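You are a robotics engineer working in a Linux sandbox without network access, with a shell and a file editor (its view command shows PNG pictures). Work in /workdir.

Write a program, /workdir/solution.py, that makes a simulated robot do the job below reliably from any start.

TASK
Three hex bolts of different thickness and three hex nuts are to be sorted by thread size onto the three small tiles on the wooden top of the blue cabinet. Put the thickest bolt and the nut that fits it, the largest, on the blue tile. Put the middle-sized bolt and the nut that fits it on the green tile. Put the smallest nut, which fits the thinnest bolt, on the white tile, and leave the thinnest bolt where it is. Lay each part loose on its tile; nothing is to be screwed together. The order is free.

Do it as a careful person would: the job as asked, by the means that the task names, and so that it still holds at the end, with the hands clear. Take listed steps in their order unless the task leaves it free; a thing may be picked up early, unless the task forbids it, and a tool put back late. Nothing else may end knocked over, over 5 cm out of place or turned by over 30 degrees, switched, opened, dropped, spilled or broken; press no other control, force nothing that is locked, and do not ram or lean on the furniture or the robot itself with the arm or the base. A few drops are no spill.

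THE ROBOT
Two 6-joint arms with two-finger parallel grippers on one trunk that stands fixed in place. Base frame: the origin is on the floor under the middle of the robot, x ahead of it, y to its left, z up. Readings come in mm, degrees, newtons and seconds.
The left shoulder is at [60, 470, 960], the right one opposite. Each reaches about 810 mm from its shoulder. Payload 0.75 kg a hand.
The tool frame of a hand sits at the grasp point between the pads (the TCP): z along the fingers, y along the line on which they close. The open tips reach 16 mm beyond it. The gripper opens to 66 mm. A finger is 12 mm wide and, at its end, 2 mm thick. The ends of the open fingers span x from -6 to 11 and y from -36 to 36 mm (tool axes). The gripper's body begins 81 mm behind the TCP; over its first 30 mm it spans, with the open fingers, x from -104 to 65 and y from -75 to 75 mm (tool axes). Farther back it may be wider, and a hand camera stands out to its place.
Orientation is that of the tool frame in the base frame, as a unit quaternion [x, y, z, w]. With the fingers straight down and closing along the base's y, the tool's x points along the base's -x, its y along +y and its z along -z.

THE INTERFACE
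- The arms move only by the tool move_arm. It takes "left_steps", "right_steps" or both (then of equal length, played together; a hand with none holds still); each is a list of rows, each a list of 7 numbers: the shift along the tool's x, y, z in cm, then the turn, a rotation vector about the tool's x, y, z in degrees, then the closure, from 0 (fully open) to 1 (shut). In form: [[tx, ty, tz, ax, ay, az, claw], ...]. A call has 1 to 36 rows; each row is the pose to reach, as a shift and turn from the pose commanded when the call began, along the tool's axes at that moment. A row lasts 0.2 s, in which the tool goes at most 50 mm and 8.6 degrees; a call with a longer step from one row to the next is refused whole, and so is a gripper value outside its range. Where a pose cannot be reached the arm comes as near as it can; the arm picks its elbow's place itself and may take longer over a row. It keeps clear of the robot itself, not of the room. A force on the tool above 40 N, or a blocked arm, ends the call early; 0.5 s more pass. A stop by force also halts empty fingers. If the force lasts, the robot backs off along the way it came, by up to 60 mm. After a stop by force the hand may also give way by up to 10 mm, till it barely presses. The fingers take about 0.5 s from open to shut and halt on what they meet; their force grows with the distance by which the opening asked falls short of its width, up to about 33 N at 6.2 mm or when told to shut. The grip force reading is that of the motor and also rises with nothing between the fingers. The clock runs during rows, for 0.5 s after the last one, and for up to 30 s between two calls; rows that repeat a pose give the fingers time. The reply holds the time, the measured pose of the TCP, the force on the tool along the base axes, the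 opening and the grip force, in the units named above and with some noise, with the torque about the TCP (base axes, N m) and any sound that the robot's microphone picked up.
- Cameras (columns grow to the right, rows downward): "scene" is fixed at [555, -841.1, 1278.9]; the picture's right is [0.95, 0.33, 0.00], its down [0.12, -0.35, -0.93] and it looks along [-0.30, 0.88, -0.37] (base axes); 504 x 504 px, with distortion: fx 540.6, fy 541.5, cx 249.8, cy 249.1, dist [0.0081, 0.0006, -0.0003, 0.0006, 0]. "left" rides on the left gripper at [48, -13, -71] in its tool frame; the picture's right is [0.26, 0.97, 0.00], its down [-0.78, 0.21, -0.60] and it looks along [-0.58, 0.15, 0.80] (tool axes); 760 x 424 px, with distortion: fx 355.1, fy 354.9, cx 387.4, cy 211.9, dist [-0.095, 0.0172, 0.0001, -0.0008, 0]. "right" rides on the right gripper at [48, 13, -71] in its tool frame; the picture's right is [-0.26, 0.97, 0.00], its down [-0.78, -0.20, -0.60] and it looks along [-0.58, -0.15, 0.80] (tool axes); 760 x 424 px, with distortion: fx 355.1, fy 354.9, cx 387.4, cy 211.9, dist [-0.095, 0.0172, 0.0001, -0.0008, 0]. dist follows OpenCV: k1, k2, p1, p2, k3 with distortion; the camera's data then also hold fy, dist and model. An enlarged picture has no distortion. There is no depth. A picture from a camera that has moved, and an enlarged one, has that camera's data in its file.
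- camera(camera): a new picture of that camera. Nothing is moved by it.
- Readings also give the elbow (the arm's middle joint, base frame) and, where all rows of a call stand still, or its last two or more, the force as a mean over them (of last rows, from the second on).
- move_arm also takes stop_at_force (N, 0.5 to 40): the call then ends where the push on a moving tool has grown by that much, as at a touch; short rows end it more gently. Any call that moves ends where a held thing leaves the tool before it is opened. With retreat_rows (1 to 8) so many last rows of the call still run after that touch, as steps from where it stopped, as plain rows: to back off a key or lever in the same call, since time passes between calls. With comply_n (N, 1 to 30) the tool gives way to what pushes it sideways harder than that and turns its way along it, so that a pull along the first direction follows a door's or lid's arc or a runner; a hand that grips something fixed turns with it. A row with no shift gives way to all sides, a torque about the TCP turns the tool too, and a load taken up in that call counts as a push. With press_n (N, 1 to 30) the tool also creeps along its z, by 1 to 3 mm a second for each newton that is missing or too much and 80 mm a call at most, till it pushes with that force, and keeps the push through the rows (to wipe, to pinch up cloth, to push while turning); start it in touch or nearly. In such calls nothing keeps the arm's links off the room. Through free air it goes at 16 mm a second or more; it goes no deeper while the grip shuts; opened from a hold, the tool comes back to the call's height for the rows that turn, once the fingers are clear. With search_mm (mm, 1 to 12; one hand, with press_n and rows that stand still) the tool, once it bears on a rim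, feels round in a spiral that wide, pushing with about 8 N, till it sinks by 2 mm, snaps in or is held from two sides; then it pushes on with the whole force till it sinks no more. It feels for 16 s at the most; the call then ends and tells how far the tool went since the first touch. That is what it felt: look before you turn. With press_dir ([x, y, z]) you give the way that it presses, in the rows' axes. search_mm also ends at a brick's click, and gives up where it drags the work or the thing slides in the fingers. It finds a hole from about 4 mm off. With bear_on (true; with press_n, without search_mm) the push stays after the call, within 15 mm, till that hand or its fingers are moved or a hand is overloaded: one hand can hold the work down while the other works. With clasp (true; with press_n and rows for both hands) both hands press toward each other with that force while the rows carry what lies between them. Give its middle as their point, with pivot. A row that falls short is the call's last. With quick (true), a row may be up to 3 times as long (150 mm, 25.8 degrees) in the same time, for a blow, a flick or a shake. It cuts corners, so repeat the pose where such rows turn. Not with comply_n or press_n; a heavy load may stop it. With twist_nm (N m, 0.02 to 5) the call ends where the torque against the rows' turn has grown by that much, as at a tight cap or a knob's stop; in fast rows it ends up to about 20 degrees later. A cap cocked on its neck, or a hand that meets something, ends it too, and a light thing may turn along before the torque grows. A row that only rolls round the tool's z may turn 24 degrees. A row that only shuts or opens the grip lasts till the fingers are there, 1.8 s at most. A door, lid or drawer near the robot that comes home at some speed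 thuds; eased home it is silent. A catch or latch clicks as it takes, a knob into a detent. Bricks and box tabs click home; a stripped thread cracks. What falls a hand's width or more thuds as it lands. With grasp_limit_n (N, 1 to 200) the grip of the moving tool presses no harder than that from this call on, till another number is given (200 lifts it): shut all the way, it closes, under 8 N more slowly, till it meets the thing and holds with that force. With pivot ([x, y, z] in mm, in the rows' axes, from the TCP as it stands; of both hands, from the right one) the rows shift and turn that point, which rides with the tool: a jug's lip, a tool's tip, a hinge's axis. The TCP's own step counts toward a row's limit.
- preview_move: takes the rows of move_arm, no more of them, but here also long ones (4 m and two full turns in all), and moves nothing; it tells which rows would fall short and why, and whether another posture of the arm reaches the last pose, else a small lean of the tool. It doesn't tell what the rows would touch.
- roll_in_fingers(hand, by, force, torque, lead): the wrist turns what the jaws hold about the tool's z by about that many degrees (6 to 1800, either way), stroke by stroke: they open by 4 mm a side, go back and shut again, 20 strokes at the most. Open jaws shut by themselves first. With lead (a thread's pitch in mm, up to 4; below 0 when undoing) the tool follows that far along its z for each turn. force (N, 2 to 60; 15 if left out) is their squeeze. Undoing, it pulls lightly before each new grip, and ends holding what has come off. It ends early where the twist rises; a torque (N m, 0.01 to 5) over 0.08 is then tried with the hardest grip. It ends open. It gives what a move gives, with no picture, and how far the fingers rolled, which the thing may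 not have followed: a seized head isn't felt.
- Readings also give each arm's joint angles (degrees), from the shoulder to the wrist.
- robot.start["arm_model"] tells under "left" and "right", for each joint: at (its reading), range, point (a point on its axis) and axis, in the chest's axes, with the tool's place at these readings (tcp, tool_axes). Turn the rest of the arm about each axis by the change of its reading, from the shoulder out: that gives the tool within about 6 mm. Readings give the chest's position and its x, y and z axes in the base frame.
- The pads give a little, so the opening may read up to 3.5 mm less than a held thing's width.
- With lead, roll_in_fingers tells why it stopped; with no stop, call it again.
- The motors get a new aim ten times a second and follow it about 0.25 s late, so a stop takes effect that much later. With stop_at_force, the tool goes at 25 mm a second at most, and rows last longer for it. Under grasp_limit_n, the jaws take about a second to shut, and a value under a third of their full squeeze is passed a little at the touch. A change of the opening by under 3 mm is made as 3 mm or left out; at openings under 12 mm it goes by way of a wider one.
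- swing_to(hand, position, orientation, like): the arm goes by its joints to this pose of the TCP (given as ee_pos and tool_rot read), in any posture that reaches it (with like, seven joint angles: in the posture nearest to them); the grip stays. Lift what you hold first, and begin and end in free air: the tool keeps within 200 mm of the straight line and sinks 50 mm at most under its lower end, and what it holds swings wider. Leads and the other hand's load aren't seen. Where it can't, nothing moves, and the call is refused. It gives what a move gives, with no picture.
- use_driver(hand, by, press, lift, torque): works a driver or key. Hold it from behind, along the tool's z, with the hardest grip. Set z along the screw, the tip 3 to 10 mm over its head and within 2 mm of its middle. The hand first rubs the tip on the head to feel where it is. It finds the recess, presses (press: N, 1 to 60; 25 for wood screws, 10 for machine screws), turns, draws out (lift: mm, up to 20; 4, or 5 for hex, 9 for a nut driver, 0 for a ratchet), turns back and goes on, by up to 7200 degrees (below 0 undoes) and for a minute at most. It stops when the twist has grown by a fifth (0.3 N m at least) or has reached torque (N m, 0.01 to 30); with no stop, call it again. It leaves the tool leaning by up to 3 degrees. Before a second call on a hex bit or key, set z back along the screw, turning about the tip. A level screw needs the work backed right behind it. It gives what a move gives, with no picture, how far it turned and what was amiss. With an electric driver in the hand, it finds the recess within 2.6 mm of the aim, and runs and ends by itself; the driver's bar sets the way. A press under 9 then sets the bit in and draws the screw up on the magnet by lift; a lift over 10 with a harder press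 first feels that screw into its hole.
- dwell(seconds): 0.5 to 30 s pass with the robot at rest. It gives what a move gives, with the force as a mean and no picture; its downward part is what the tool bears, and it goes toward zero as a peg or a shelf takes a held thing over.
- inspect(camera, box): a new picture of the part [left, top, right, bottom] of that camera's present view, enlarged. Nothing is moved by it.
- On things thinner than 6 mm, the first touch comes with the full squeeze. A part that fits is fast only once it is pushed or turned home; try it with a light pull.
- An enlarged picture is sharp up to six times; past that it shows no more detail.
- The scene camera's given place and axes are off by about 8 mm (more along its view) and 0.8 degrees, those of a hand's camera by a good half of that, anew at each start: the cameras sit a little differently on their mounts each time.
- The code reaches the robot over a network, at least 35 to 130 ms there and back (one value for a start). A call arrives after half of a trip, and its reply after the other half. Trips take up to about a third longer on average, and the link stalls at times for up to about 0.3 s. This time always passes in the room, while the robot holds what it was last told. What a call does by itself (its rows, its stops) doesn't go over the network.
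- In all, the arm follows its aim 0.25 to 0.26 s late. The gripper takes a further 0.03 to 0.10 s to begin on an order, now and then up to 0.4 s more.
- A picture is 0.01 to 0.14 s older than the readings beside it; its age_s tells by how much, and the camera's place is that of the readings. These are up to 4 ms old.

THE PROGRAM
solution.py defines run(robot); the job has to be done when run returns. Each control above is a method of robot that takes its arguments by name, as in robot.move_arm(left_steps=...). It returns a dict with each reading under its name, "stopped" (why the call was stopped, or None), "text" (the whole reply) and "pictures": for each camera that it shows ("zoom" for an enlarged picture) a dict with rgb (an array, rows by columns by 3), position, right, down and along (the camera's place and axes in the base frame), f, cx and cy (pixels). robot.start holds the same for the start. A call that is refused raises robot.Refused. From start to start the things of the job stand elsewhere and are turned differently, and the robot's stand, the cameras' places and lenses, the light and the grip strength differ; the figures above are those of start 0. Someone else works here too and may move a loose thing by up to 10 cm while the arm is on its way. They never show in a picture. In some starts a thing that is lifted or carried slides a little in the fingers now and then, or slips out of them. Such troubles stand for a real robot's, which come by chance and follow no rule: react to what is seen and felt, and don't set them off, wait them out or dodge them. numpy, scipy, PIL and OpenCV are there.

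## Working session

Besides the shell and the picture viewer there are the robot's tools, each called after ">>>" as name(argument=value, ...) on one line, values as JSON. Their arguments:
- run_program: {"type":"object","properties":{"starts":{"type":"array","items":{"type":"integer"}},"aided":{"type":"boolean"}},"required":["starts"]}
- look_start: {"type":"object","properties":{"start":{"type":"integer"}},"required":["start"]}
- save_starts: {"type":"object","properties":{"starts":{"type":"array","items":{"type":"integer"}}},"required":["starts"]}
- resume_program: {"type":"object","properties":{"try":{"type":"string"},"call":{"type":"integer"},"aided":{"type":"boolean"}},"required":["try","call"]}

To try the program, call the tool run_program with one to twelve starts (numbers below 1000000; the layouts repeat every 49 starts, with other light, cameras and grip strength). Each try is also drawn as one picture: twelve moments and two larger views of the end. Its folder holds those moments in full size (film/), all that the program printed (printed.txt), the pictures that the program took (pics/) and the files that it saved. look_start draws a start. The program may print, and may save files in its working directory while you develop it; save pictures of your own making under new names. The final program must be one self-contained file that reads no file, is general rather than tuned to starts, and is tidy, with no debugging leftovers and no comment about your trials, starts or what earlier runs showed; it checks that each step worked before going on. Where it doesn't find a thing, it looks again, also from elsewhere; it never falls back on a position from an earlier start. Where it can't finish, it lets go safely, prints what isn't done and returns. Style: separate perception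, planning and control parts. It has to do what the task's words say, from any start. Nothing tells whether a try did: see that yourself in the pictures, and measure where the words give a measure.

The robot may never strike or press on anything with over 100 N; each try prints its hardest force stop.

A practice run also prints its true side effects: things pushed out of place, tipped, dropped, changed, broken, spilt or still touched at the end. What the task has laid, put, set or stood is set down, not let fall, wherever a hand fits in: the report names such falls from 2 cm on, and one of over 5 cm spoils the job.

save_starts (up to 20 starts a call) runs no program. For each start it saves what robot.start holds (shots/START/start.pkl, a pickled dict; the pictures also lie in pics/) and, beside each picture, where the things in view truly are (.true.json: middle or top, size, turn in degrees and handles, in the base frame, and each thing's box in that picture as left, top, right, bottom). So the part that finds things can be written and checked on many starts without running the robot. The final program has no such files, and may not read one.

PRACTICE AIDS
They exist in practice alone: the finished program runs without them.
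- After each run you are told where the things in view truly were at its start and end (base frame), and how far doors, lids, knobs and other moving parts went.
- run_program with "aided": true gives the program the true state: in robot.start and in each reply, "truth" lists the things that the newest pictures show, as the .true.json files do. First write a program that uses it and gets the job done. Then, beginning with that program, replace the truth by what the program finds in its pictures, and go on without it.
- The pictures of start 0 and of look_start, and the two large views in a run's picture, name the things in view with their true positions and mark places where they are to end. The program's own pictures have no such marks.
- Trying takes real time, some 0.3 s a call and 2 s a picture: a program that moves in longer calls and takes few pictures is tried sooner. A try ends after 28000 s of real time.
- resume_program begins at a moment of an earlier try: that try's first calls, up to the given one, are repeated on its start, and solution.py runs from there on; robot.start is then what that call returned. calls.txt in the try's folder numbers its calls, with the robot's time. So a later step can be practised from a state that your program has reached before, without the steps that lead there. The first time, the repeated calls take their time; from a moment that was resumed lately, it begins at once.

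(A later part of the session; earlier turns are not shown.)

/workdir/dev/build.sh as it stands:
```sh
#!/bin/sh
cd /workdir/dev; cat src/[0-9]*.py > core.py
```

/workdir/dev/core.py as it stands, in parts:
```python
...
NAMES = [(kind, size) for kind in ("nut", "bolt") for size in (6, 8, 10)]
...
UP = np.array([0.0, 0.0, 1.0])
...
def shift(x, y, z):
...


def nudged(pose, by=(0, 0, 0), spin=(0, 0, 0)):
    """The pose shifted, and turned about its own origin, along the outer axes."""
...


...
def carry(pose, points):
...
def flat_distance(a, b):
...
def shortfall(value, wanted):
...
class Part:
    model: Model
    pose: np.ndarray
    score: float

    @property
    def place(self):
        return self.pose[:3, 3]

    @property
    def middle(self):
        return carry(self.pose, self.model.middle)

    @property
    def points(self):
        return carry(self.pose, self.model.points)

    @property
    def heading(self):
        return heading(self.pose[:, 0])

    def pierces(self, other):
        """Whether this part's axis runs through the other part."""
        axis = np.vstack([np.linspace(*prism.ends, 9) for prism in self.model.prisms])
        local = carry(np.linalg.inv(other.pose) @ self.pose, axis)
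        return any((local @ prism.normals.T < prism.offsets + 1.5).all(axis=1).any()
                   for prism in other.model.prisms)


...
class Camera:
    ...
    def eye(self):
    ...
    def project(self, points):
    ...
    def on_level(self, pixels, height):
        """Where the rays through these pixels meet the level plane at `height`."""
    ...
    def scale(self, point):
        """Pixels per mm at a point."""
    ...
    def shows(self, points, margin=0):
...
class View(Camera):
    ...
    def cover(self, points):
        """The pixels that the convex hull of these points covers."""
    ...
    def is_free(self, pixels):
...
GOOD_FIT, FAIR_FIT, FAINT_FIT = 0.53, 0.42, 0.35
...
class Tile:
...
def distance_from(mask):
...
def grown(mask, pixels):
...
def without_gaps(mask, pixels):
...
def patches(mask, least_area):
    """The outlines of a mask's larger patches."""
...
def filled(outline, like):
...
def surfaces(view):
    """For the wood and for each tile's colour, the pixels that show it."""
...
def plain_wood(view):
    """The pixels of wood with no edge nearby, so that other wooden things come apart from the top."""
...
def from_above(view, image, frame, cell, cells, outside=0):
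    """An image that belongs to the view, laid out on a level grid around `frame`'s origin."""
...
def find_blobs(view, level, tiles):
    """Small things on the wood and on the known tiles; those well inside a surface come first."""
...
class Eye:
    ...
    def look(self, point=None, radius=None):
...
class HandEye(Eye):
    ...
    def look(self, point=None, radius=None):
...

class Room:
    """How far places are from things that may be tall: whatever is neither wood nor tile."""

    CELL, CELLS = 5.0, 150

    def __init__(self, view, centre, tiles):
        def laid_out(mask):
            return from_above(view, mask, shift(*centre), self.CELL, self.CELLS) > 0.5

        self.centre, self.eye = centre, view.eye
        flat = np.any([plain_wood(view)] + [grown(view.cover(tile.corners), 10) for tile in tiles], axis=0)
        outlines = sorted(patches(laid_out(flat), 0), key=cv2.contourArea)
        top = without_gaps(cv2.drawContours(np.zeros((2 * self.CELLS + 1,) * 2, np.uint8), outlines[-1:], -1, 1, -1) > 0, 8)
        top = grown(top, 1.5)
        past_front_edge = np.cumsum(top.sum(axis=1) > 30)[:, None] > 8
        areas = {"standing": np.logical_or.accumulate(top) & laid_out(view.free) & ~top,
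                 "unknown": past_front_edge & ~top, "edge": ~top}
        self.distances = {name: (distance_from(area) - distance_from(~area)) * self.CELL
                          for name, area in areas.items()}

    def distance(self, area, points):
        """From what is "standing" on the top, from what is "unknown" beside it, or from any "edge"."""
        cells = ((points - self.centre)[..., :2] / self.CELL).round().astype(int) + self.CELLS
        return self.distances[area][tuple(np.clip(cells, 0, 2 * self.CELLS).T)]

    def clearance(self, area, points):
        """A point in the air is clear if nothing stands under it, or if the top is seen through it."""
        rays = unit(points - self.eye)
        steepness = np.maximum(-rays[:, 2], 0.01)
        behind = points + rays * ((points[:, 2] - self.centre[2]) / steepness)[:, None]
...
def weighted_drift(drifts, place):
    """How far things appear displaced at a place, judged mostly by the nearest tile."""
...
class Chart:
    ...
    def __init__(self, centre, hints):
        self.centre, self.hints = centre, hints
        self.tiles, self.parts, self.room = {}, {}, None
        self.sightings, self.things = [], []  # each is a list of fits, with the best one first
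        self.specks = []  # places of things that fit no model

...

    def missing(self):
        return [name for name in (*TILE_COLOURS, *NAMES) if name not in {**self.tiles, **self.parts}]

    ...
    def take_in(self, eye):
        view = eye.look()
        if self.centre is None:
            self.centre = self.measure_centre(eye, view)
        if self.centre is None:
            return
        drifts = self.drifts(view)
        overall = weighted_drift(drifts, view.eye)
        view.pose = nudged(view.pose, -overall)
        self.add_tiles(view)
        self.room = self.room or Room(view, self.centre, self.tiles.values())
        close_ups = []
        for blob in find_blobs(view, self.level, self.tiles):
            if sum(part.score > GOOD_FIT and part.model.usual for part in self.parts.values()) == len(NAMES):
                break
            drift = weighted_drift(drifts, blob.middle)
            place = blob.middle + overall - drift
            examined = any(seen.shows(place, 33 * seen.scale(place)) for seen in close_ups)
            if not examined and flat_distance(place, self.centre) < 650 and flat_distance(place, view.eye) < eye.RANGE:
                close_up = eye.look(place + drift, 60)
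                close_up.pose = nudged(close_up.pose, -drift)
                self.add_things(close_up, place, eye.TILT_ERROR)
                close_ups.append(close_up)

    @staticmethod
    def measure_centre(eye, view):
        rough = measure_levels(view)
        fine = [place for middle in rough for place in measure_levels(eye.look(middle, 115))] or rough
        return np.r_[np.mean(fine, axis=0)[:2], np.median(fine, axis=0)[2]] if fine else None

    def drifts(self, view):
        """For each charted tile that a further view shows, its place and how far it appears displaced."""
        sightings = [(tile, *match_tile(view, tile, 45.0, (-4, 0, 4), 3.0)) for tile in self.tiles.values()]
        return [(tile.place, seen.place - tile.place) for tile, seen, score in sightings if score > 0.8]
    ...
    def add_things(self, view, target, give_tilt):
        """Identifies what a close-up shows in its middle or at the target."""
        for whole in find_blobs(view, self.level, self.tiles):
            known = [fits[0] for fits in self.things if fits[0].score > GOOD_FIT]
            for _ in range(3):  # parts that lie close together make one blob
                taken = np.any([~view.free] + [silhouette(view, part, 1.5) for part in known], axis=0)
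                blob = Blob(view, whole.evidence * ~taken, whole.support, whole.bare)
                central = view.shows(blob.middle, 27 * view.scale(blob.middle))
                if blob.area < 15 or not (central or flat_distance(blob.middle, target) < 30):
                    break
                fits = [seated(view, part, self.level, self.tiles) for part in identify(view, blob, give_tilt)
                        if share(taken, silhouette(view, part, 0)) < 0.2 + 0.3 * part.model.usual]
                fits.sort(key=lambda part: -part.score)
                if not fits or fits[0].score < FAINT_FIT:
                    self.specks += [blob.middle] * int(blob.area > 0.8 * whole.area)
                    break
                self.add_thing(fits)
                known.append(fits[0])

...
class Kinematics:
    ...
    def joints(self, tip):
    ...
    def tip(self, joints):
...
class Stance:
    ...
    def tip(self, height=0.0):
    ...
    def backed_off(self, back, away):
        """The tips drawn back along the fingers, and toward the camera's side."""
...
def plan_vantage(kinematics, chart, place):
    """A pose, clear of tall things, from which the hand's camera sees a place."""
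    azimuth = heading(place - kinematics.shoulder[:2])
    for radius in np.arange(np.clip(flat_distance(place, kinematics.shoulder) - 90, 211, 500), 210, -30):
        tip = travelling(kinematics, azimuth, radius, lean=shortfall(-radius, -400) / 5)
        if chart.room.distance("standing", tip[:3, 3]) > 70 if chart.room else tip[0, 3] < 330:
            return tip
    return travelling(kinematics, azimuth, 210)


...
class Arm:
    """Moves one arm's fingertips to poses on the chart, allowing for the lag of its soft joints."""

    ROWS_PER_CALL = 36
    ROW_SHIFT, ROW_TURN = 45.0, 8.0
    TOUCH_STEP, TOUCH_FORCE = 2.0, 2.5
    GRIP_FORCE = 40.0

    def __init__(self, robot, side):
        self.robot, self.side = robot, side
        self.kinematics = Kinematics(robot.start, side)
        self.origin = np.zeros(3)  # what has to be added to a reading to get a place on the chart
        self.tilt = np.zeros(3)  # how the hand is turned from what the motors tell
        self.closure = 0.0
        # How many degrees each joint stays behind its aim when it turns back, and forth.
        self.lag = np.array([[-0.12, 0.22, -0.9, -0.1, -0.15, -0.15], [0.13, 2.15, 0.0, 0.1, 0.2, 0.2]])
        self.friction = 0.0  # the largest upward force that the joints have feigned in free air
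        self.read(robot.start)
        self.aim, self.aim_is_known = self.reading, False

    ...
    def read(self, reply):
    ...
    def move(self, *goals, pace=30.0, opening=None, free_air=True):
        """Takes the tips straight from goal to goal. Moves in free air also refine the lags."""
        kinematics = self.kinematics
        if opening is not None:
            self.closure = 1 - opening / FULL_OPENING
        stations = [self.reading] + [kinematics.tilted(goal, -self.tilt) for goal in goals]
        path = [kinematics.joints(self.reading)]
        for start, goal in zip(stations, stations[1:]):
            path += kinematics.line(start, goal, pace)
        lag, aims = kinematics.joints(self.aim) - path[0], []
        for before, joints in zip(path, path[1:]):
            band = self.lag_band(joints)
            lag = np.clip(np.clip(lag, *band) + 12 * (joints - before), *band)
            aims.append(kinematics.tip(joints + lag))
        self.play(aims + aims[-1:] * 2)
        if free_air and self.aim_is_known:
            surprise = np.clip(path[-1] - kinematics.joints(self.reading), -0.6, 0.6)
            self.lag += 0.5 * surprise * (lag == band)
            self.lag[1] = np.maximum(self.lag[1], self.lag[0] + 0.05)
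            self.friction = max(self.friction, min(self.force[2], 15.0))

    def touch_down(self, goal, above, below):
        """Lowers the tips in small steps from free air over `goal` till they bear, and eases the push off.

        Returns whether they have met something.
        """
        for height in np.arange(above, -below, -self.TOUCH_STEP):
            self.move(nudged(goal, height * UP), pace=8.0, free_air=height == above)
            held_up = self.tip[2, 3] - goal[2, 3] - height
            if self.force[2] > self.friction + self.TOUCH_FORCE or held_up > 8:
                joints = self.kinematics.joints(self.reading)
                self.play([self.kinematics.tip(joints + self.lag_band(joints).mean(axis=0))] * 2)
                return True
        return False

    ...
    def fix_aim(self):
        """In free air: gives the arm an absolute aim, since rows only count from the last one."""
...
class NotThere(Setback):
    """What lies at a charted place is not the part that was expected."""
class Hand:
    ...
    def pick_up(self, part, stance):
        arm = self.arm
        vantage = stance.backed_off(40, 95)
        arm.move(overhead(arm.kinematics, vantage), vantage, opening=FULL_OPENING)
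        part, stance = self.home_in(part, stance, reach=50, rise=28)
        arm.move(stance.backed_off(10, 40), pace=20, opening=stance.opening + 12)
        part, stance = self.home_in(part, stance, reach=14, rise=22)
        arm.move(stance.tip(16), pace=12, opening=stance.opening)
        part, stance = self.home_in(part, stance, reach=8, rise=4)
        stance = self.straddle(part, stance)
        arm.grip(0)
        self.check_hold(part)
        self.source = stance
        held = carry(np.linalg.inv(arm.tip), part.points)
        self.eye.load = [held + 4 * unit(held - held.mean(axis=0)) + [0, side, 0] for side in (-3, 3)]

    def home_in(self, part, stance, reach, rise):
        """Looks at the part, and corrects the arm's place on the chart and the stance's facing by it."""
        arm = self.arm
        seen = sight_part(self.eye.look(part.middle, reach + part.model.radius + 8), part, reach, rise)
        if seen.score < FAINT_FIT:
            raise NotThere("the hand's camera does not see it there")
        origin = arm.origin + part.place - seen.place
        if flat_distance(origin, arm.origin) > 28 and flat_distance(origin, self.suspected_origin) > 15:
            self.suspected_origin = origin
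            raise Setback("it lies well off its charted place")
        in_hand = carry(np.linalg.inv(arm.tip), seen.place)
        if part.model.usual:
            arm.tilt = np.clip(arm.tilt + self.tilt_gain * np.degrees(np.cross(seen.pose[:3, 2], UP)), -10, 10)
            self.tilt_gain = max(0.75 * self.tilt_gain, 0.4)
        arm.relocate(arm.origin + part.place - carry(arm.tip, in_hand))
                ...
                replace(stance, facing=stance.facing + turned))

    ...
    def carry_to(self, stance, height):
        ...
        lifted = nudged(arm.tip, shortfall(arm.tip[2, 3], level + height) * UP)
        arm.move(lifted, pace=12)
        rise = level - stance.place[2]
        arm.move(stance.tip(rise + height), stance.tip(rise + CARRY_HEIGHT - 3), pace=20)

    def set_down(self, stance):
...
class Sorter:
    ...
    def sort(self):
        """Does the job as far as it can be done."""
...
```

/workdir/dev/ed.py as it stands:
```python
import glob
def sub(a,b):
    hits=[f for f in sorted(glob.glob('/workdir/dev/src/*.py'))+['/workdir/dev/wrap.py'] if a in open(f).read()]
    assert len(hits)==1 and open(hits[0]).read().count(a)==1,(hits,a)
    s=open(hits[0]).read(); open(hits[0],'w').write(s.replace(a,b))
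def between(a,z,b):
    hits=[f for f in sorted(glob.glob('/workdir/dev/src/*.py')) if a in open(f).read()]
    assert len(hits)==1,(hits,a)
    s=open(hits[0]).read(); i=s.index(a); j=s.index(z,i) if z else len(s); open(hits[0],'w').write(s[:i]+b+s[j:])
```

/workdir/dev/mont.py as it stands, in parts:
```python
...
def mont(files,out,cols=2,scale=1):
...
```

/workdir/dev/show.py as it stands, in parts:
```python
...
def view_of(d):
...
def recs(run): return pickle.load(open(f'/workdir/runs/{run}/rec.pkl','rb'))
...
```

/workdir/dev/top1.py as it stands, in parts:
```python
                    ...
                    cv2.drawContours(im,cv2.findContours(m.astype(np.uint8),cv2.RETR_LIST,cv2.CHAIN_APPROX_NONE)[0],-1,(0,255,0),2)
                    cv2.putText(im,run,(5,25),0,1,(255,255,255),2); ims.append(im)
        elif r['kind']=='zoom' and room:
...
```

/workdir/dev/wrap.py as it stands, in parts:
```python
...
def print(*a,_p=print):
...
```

View /workdir/dev/v/m.png

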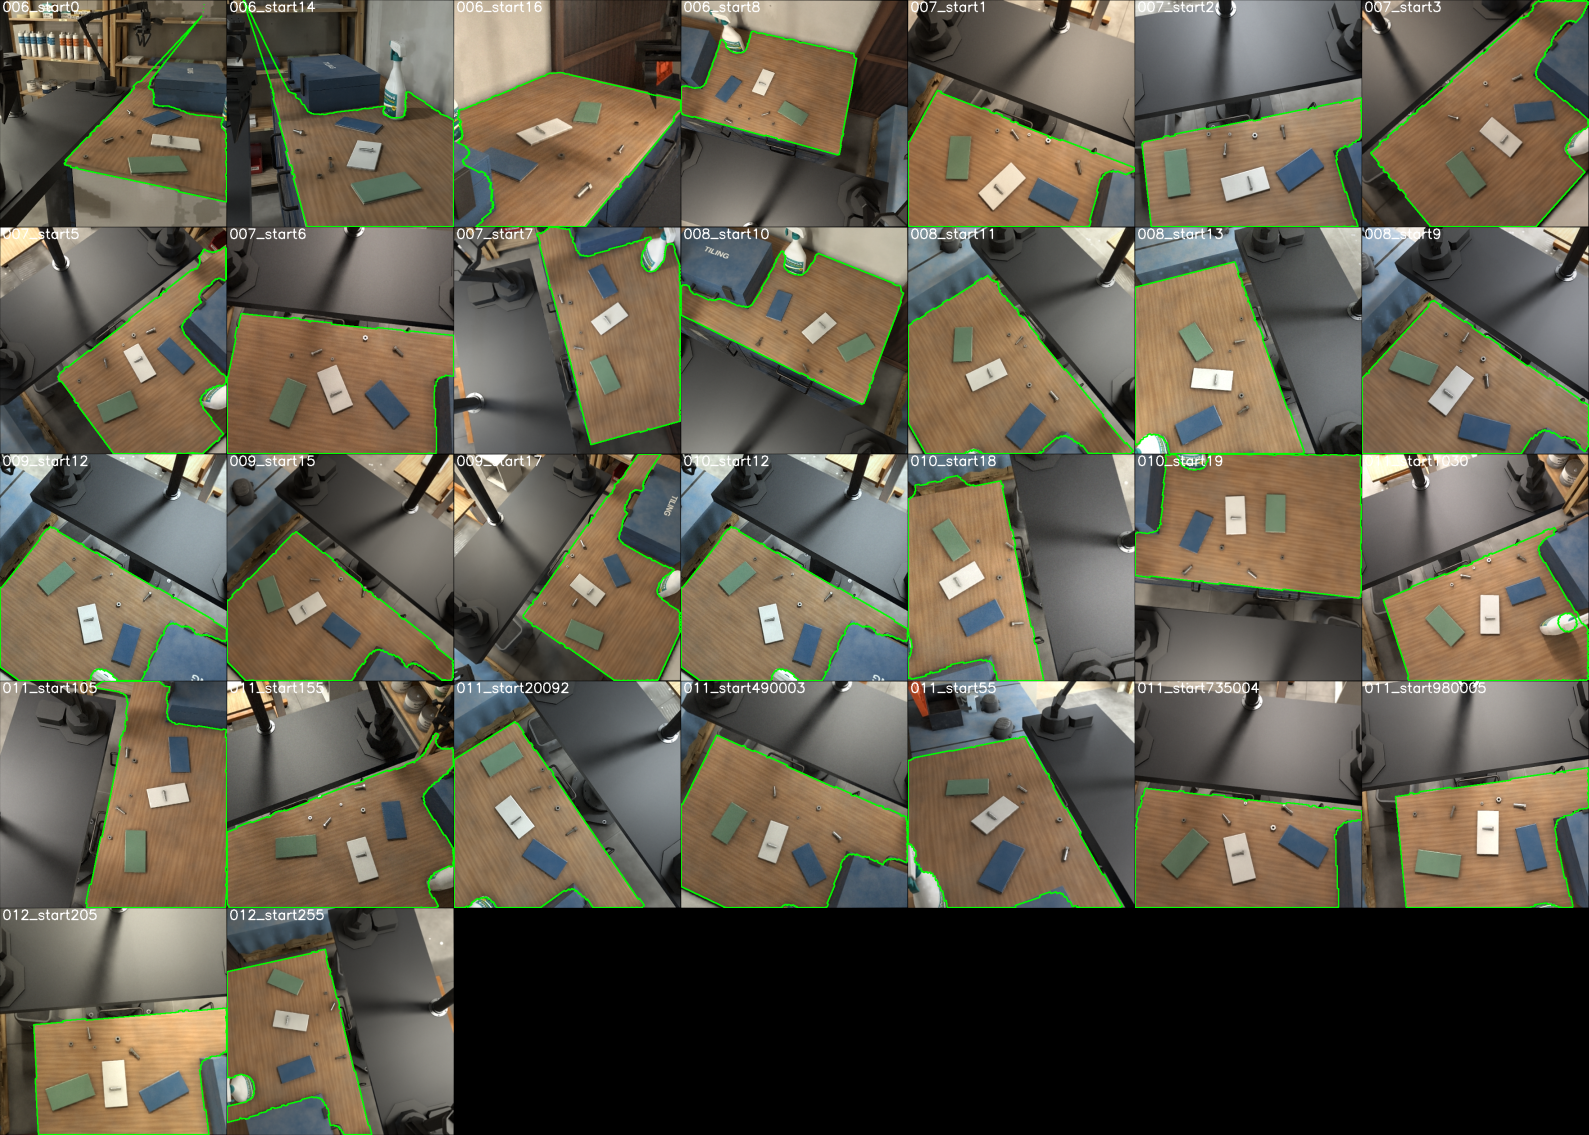

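```bash
cd /workdir/dev; cat > /tmp/e7.py <<'E'
from ed import *
between('''class Room:''','''    def distance(self, area''','''class Room:
    """The extent of the bare top, and of things that may be tall: whatever is neither wood nor tile."""

    CELL, CELLS = 5.0, 150

    def __init__(self, view, centre, tiles):
        def laid_out(mask, tile_margin=0):
            mask = np.any([mask] + [grown(view.cover(tile.corners), tile_margin) for tile in tiles], axis=0)
            return from_above(view, mask, shift(*centre), self.CELL, self.CELLS) > 0.5

        self.centre, self.eye = centre, view.eye
        top = without_gaps(laid_out(surfaces(view)["wood"], 3), 4)
        outlines = patches(laid_out(plain_wood(view), 10), 0)
        if outlines:
            top &= grown(without_gaps(filled(max(outlines, key=cv2.contourArea), top), 10), 2)
        behind_top = np.logical_or.accumulate(top) & laid_out(view.free) & ~top
        past_front_edge = np.cumsum(top.sum(axis=1) > 30)[:, None] > 8
        areas = {"standing": ~without_gaps(~behind_top, 2), "unknown": past_front_edge & ~top, "edge": ~top}
        self.distances = {name: (distance_from(area) - distance_from(~area)) * self.CELL
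                          for name, area in areas.items()}

''')
E
PYTHONPATH=. python3 /tmp/e7.py; ./build.sh; sed -i "s/                    cv2.putText(im,run/                    P=v.on_level(g,r['centre'][2]); m=(room.distance('standing',P)<0).reshape(504,504); im[m]=im[m]\/\/2+np.uint8([0,0,120])\n                    cv2.putText(im,run/" top1.py; python3 top1.py | sed "s/'//g" | grep -v '\[\]$' | cut -c1-400
```

```text
006_start8 [(-148, -143, n6, 0.44, [421, -480]), (-12, -7, b10, 0.44, [680, 406])]
007_start1 [(5, 29, b8, 0.52, [300, 82])]
007_start7 [(-5, 5, b8, 0.44, [855, 402]), (-5, 5, b8, 0.47, [287, 709])]
008_start10 [(-115, -134, n10, 0.43, [369, -486])]
009_start12 [(-10, -10, b8, 0.42, [311, -386])]
009_start17 [(5, -5, n8, 0.6, [672, -343])]
010_start18 [(-39, -55, b6, 0.49, [212, -344])]
012_start205 [(5, 7, b6, 0.44, [248, -75])]
012_start255 [(-60, -60, b8, 0.64, [207, -414]), (-43, -42, b6, 0.43, [317, -414]), (-38, -57, b6, 0.45, [535, -412]), (-5, 7, n6, 0.61, [404, 258])]
```

View /workdir/dev/v/m.png

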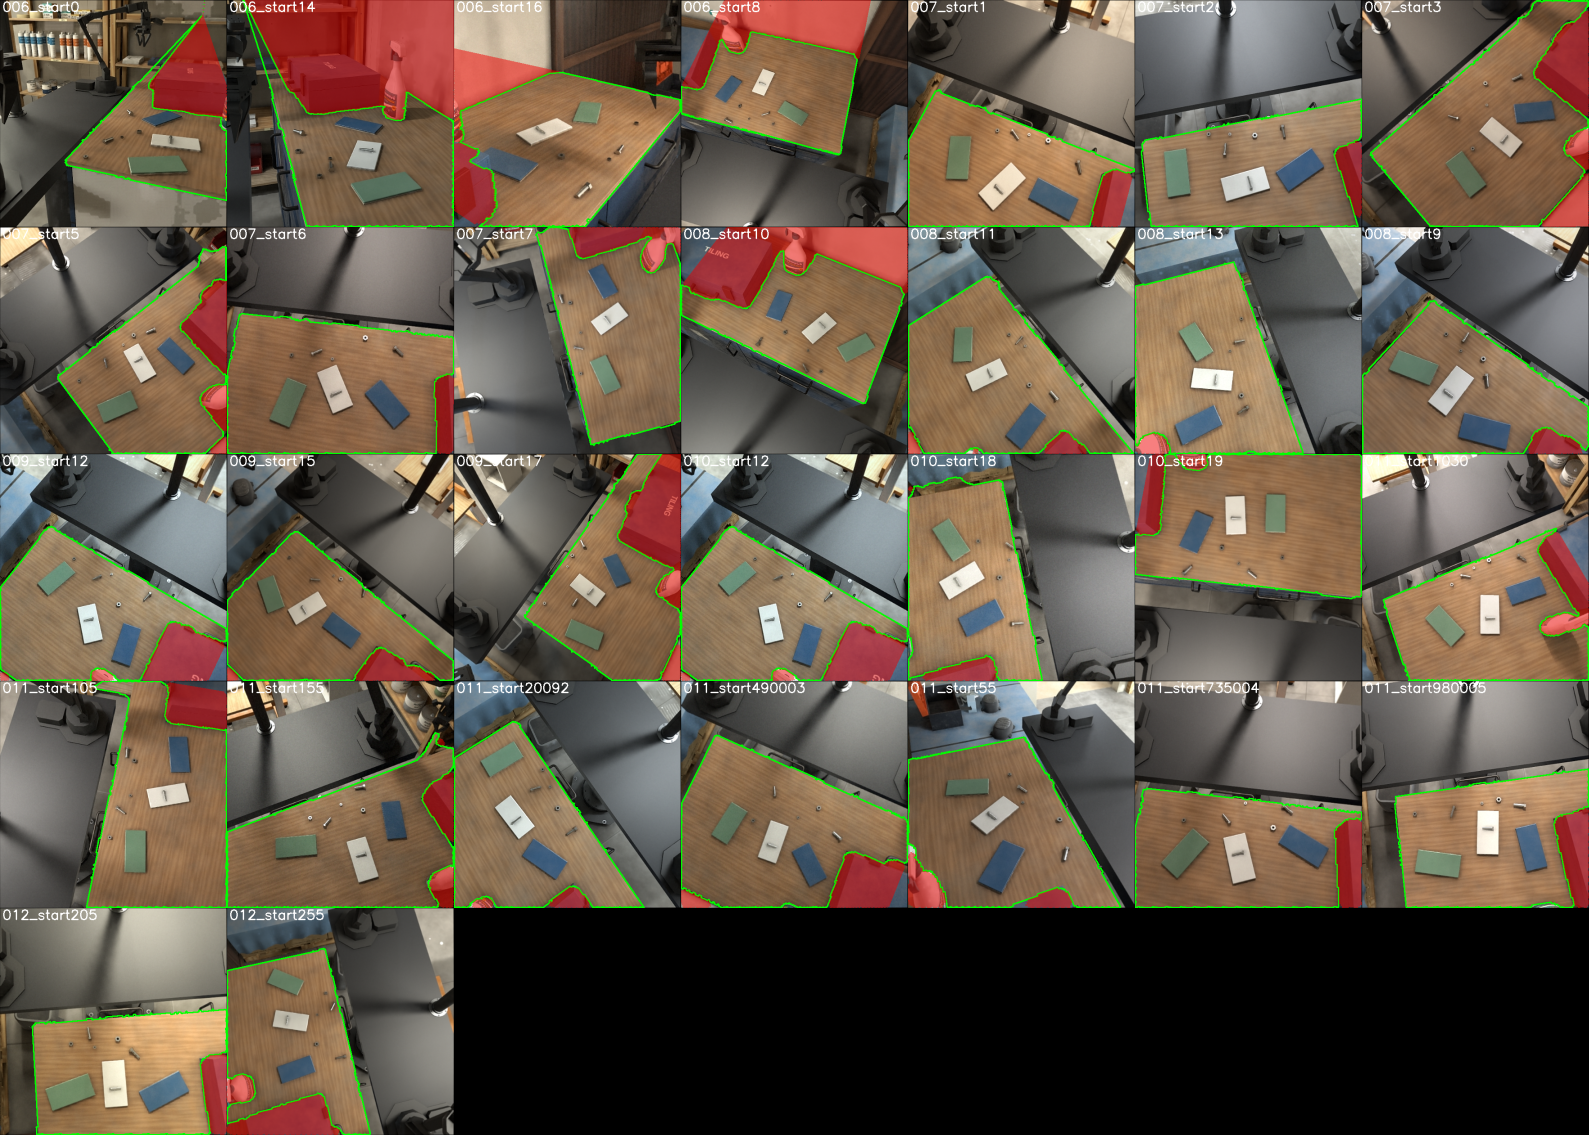

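```bash
cd /workdir/dev; cat > fstat.py <<'E'
import glob,re,sys,numpy as np
np.set_printoptions(precision=1,suppress=True,linewidth=200)
num=lambda s:[float(x) for x in re.findall(r'-?\d+\.\d+',s)]
A=[];H=[]
for f in sorted(glob.glob('../runs/*/trace.txt')):
    if not 8<=int(f.split('/')[2][:3])<=11: continue
    L=open(f).read().split('\n'); fr={'l':0,'r':0}; prev=None; run=[]
    for i,l in enumerate(L):
        if ' mv ' in l:
            v=num(l); s=l.split(' mv ')[1][0]
            step=prev is not None and abs(prev[3]-v[3]-2)<.2
            if not step and ' grip ' not in L[i-1] :
                A.append((v[6],v[9],v[9]-fr[s])); fr[s]=max(fr[s],v[9])
            if ' grip 0' in ''.join(L[i-2:i]) and ' mv ' not in L[i-1]: H.append(round(v[3]-prev[3]))
            prev=v
    print(f.split('/')[2],fr,end='; ')
A=np.array(A); print(); print(len(A),np.percentile(A,[50,90,99,100],axis=0)); print(A[(A[:,2]>3)&(A[:,0]>1.5)]); print(np.histogram(H,[0,60,200]))
E
python3 fstat.py | sed "s/'//g"
```

```text
008_start10 {l: 6.4, r: 6.5}; 008_start11 {l: 6.8, r: 6.1}; 008_start13 {l: 6.8, r: 7.1}; 008_start9 {l: 6.5, r: 8.9}; 009_start12 {l: 7.8, r: 6.8}; 009_start15 {l: 6.8, r: 6.0}; 009_start17 {l: 6.7, r: 9.8}; 010_start12 {l: 7.3, r: 6.2}; 010_start18 {l: 8.3, r: 7.9}; 010_start19 {l: 6.3, r: 6.5}; 011_start1030 {l: 7.5, r: 5.8}; 011_start105 {l: 7.4, r: 6.2}; 011_start155 {l: 8.1, r: 6.1}; 011_start20092 {l: 6.3, r: 8.3}; 011_start490003 {l: 6.9, r: 7.5}; 011_start55 {l: 7.5, r: 7.2}; 011_start735004 {l: 6.2, r: 7.1}; 011_start980005 {l: 5.9, r: 6.7}; 
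1146 [[ 0.1  0.7 -5.8]
 [ 2.6  6.5  0. ]
 [ 8.6  7.5  6.5]
 [11.5  9.8  8.9]]
[[3.4 6.6 6.6]
 [2.8 7.5 7.5]
 [3.6 7.  7. ]
 [2.6 7.  7. ]
 [1.8 5.9 5.9]
 [1.8 7.2 7.2]
 [2.8 4.5 4.5]
 [3.3 5.4 5.4]
 [2.5 6.6 6.6]
 [2.7 6.5 6.5]
 [3.2 6.1 6.1]]
(array([120,   1]), array([  0,  60, 200]))
```

```bash
cd /workdir/dev; cat > /tmp/e8.py <<'E'
from ed import *
sub('''        self.tiles, self.parts, self.room = {}, {}, None
''','''        self.tiles, self.parts = {}, {}
        self.rooms = []  # one for each view
''')
sub('''    def missing(self):''','''    @property
    def room(self):
        return self.rooms[0]

    def inset(self, place):
        """How far inside the top's edge a place lies, by the view that shows it best."""
        return max(room.distance("edge", place) for room in self.rooms)

    def missing(self):''')
sub("> 70 if chart.room else","> 70 if chart.rooms else")
between('''        self.room = self.room or Room''','''    @staticmethod
    def measure_centre''','''        self.rooms.append(Room(view, self.centre, self.tiles.values()))
        close_ups = []
        for spot in self.spots(view, eye.RANGE):
            if sum(part.score > GOOD_FIT and part.model.usual for part in self.parts.values()) == len(NAMES):
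                break
            drift = weighted_drift(drifts, spot)
            place = spot + overall - drift
            if not any(seen.shows(place, 33 * seen.scale(place)) for seen in close_ups):
                close_up = eye.look(place + drift, 60)
                close_up.pose = nudged(close_up.pose, -drift)
                self.add_things(close_up, place, eye.TILT_ERROR)
                close_ups.append(close_up)

    def spots(self, view, reach):
        """Places that are worth a close-up: where something stands out, then all over the tiles."""
        spots = [blob.middle for blob in find_blobs(view, self.level, self.tiles)]
        spots += [carry(tile.pose, [x, y, 4]) for tile in self.tiles.values() for x in (0, -50, 50) for y in (-15, 15)]
        return [spot for spot in spots if view.is_free(view.project(spot)) and self.inset(spot) > -10
                and flat_distance(spot, self.centre) < 650 and flat_distance(spot, view.eye) < reach]

''')
sub('''                fits.sort(key=lambda part: -part.score)
''','''                for part in fits:
                    part.score -= 0.02 * shortfall(self.inset(part.middle), 10)
                fits.sort(key=lambda part: -part.score)
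''')
sub('''        self.friction = 0.0  # the largest upward force that the joints have feigned in free air
''','''        self.friction = 6.0  # the largest upward force that the joints feign in free air
''')
sub("TOUCH_STEP, TOUCH_FORCE = 2.0, 2.5","TOUCH_STEP, TOUCH_FORCE, BUMP_FORCE = 2.0, 2.5, 6.0")
sub('''        """Takes the tips straight from goal to goal. Moves in free air also refine the lags."""''',
'''        """Takes the tips straight from goal to goal, and returns how hard they then bear down.

        Moves that are meant to end in free air also refine the lags and the friction.
        """''')
between('''        if free_air and self.aim_is_known:''','''    def touch_down''','''        push = self.force[2] - self.friction
        if free_air:
            self.friction += np.clip(push, 0, 2)
        if free_air and self.aim_is_known and push < self.BUMP_FORCE:
            surprise = np.clip(path[-1] - kinematics.joints(self.reading), -0.6, 0.6)
            self.lag += 0.5 * surprise * (lag == band)
            self.lag[1] = np.maximum(self.lag[1], self.lag[0] + 0.05)
        return push

''')
sub('''            self.move(nudged(goal, height * UP), pace=8.0, free_air=height == above)
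''','''            push = self.move(nudged(goal, height * UP), pace=8.0, free_air=height == above)
''')
sub("if self.force[2] > self.friction + self.TOUCH_FORCE or held_up > 8:","if push > self.TOUCH_FORCE or held_up > 8:")
sub('''        arm.move(stance.backed_off(10, 40), pace=20, opening=stance.opening + 12)
''','''        self.approach(stance.backed_off(10, 40), pace=20, opening=stance.opening + 12)
''')
sub('''        arm.move(stance.tip(16), pace=12, opening=stance.opening)
''','''        self.approach(stance.tip(16), pace=10, opening=stance.opening)
''')
sub('''    def home_in(self''','''    def approach(self, pose, pace, opening):
        if self.arm.move(pose, pace=pace, opening=opening) > Arm.BUMP_FORCE:
            raise NotThere("the fingers meet something too early")

    def home_in(self''')
sub('''        arm.move(lifted, pace=12)
''','''        arm.move(lifted, pace=12)
        if not arm.aim_is_known:
            arm.fix_aim()
''')
sub("arm.tip @ shift","arm.tip @ shift") if False else None
E
PYTHONPATH=. python3 /tmp/e8.py; ./build.sh; cat > top2.py <<'E'
from show import *
ims=[]
for run in ['009_start12','010_start12','010_start18','009_start15']:
    R=recs(run); rooms=[]; out=[]
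    for i,r in enumerate(R):
        if r['kind']=='full':
            hand=r['view']['lens'][0,2]>300
            if not hand: rooms=[]
            v=view_of(r['view']); room=Room(v,r['centre'],[Tile(k,p) for k,p in r['tiles'].items()]); rooms.append(room)
            if hand and len(ims)<12:
                    im=v.rgb[:,:,::-1].copy()
                    g=np.stack(np.meshgrid(np.arange(760),np.arange(424)),-1).reshape(-1,2)
                    m=(room.distance('edge',v.on_level(g,r['centre'][2]))>0).reshape(424,760)
                    cv2.drawContours(im,cv2.findContours(m.astype(np.uint8),cv2.RETR_LIST,cv2.CHAIN_APPROX_NONE)[0],-1,(0,255,0),2); ims.append(im)
        elif r['kind']=='zoom' and hand:
            for p in map(part_of,r['res']):
                d=max(q.distance('edge',p.middle) for q in rooms)
                if p.score>.42 and (d<15 or room.distance('edge',p.middle)<10): out.append(f"{i}:{p.model.name[0][0]}{p.model.name[1]} {p.score:.2f} {p.place[:2].round().astype(int)} {d:.0f}/{room.distance('edge',p.middle):.0f}")
    print(run,out)
mont(ims,'v/m.png',4,.5)
E
python3 top2.py
```

```text
009_start12 ['98:b10 0.47 [ 285  317] -14/-19', '140:n8 0.62 [ 376  162] 76/-5', '145:n6 0.63 [ 299   61] 5/-12', '251:b6 0.55 [ 300  272] -5/-10', '309:b6 0.57 [ 300  272] -5/-10', '321:n8 0.47 [ 390 -183] 86/-5', '321:b10 0.47 [ 393 -197] 91/-7', '387:b6 0.56 [ 300  272] -5/-10', '401:n8 0.47 [ 388 -183] 86/-5']
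010_start12 ['114:b6 0.44 [405 -62] 100/-23', '208:n6 0.60 [300  -1] -5/-12', '220:b6 0.44 [ 300  274] 5/-5']
010_start18 ['24:b8 0.86 [269 -79] 24/10', '26:b10 0.72 [ 318  265] 67/-34', '175:b10 0.71 [ 292  210] 43/-12']
009_start15 []
```

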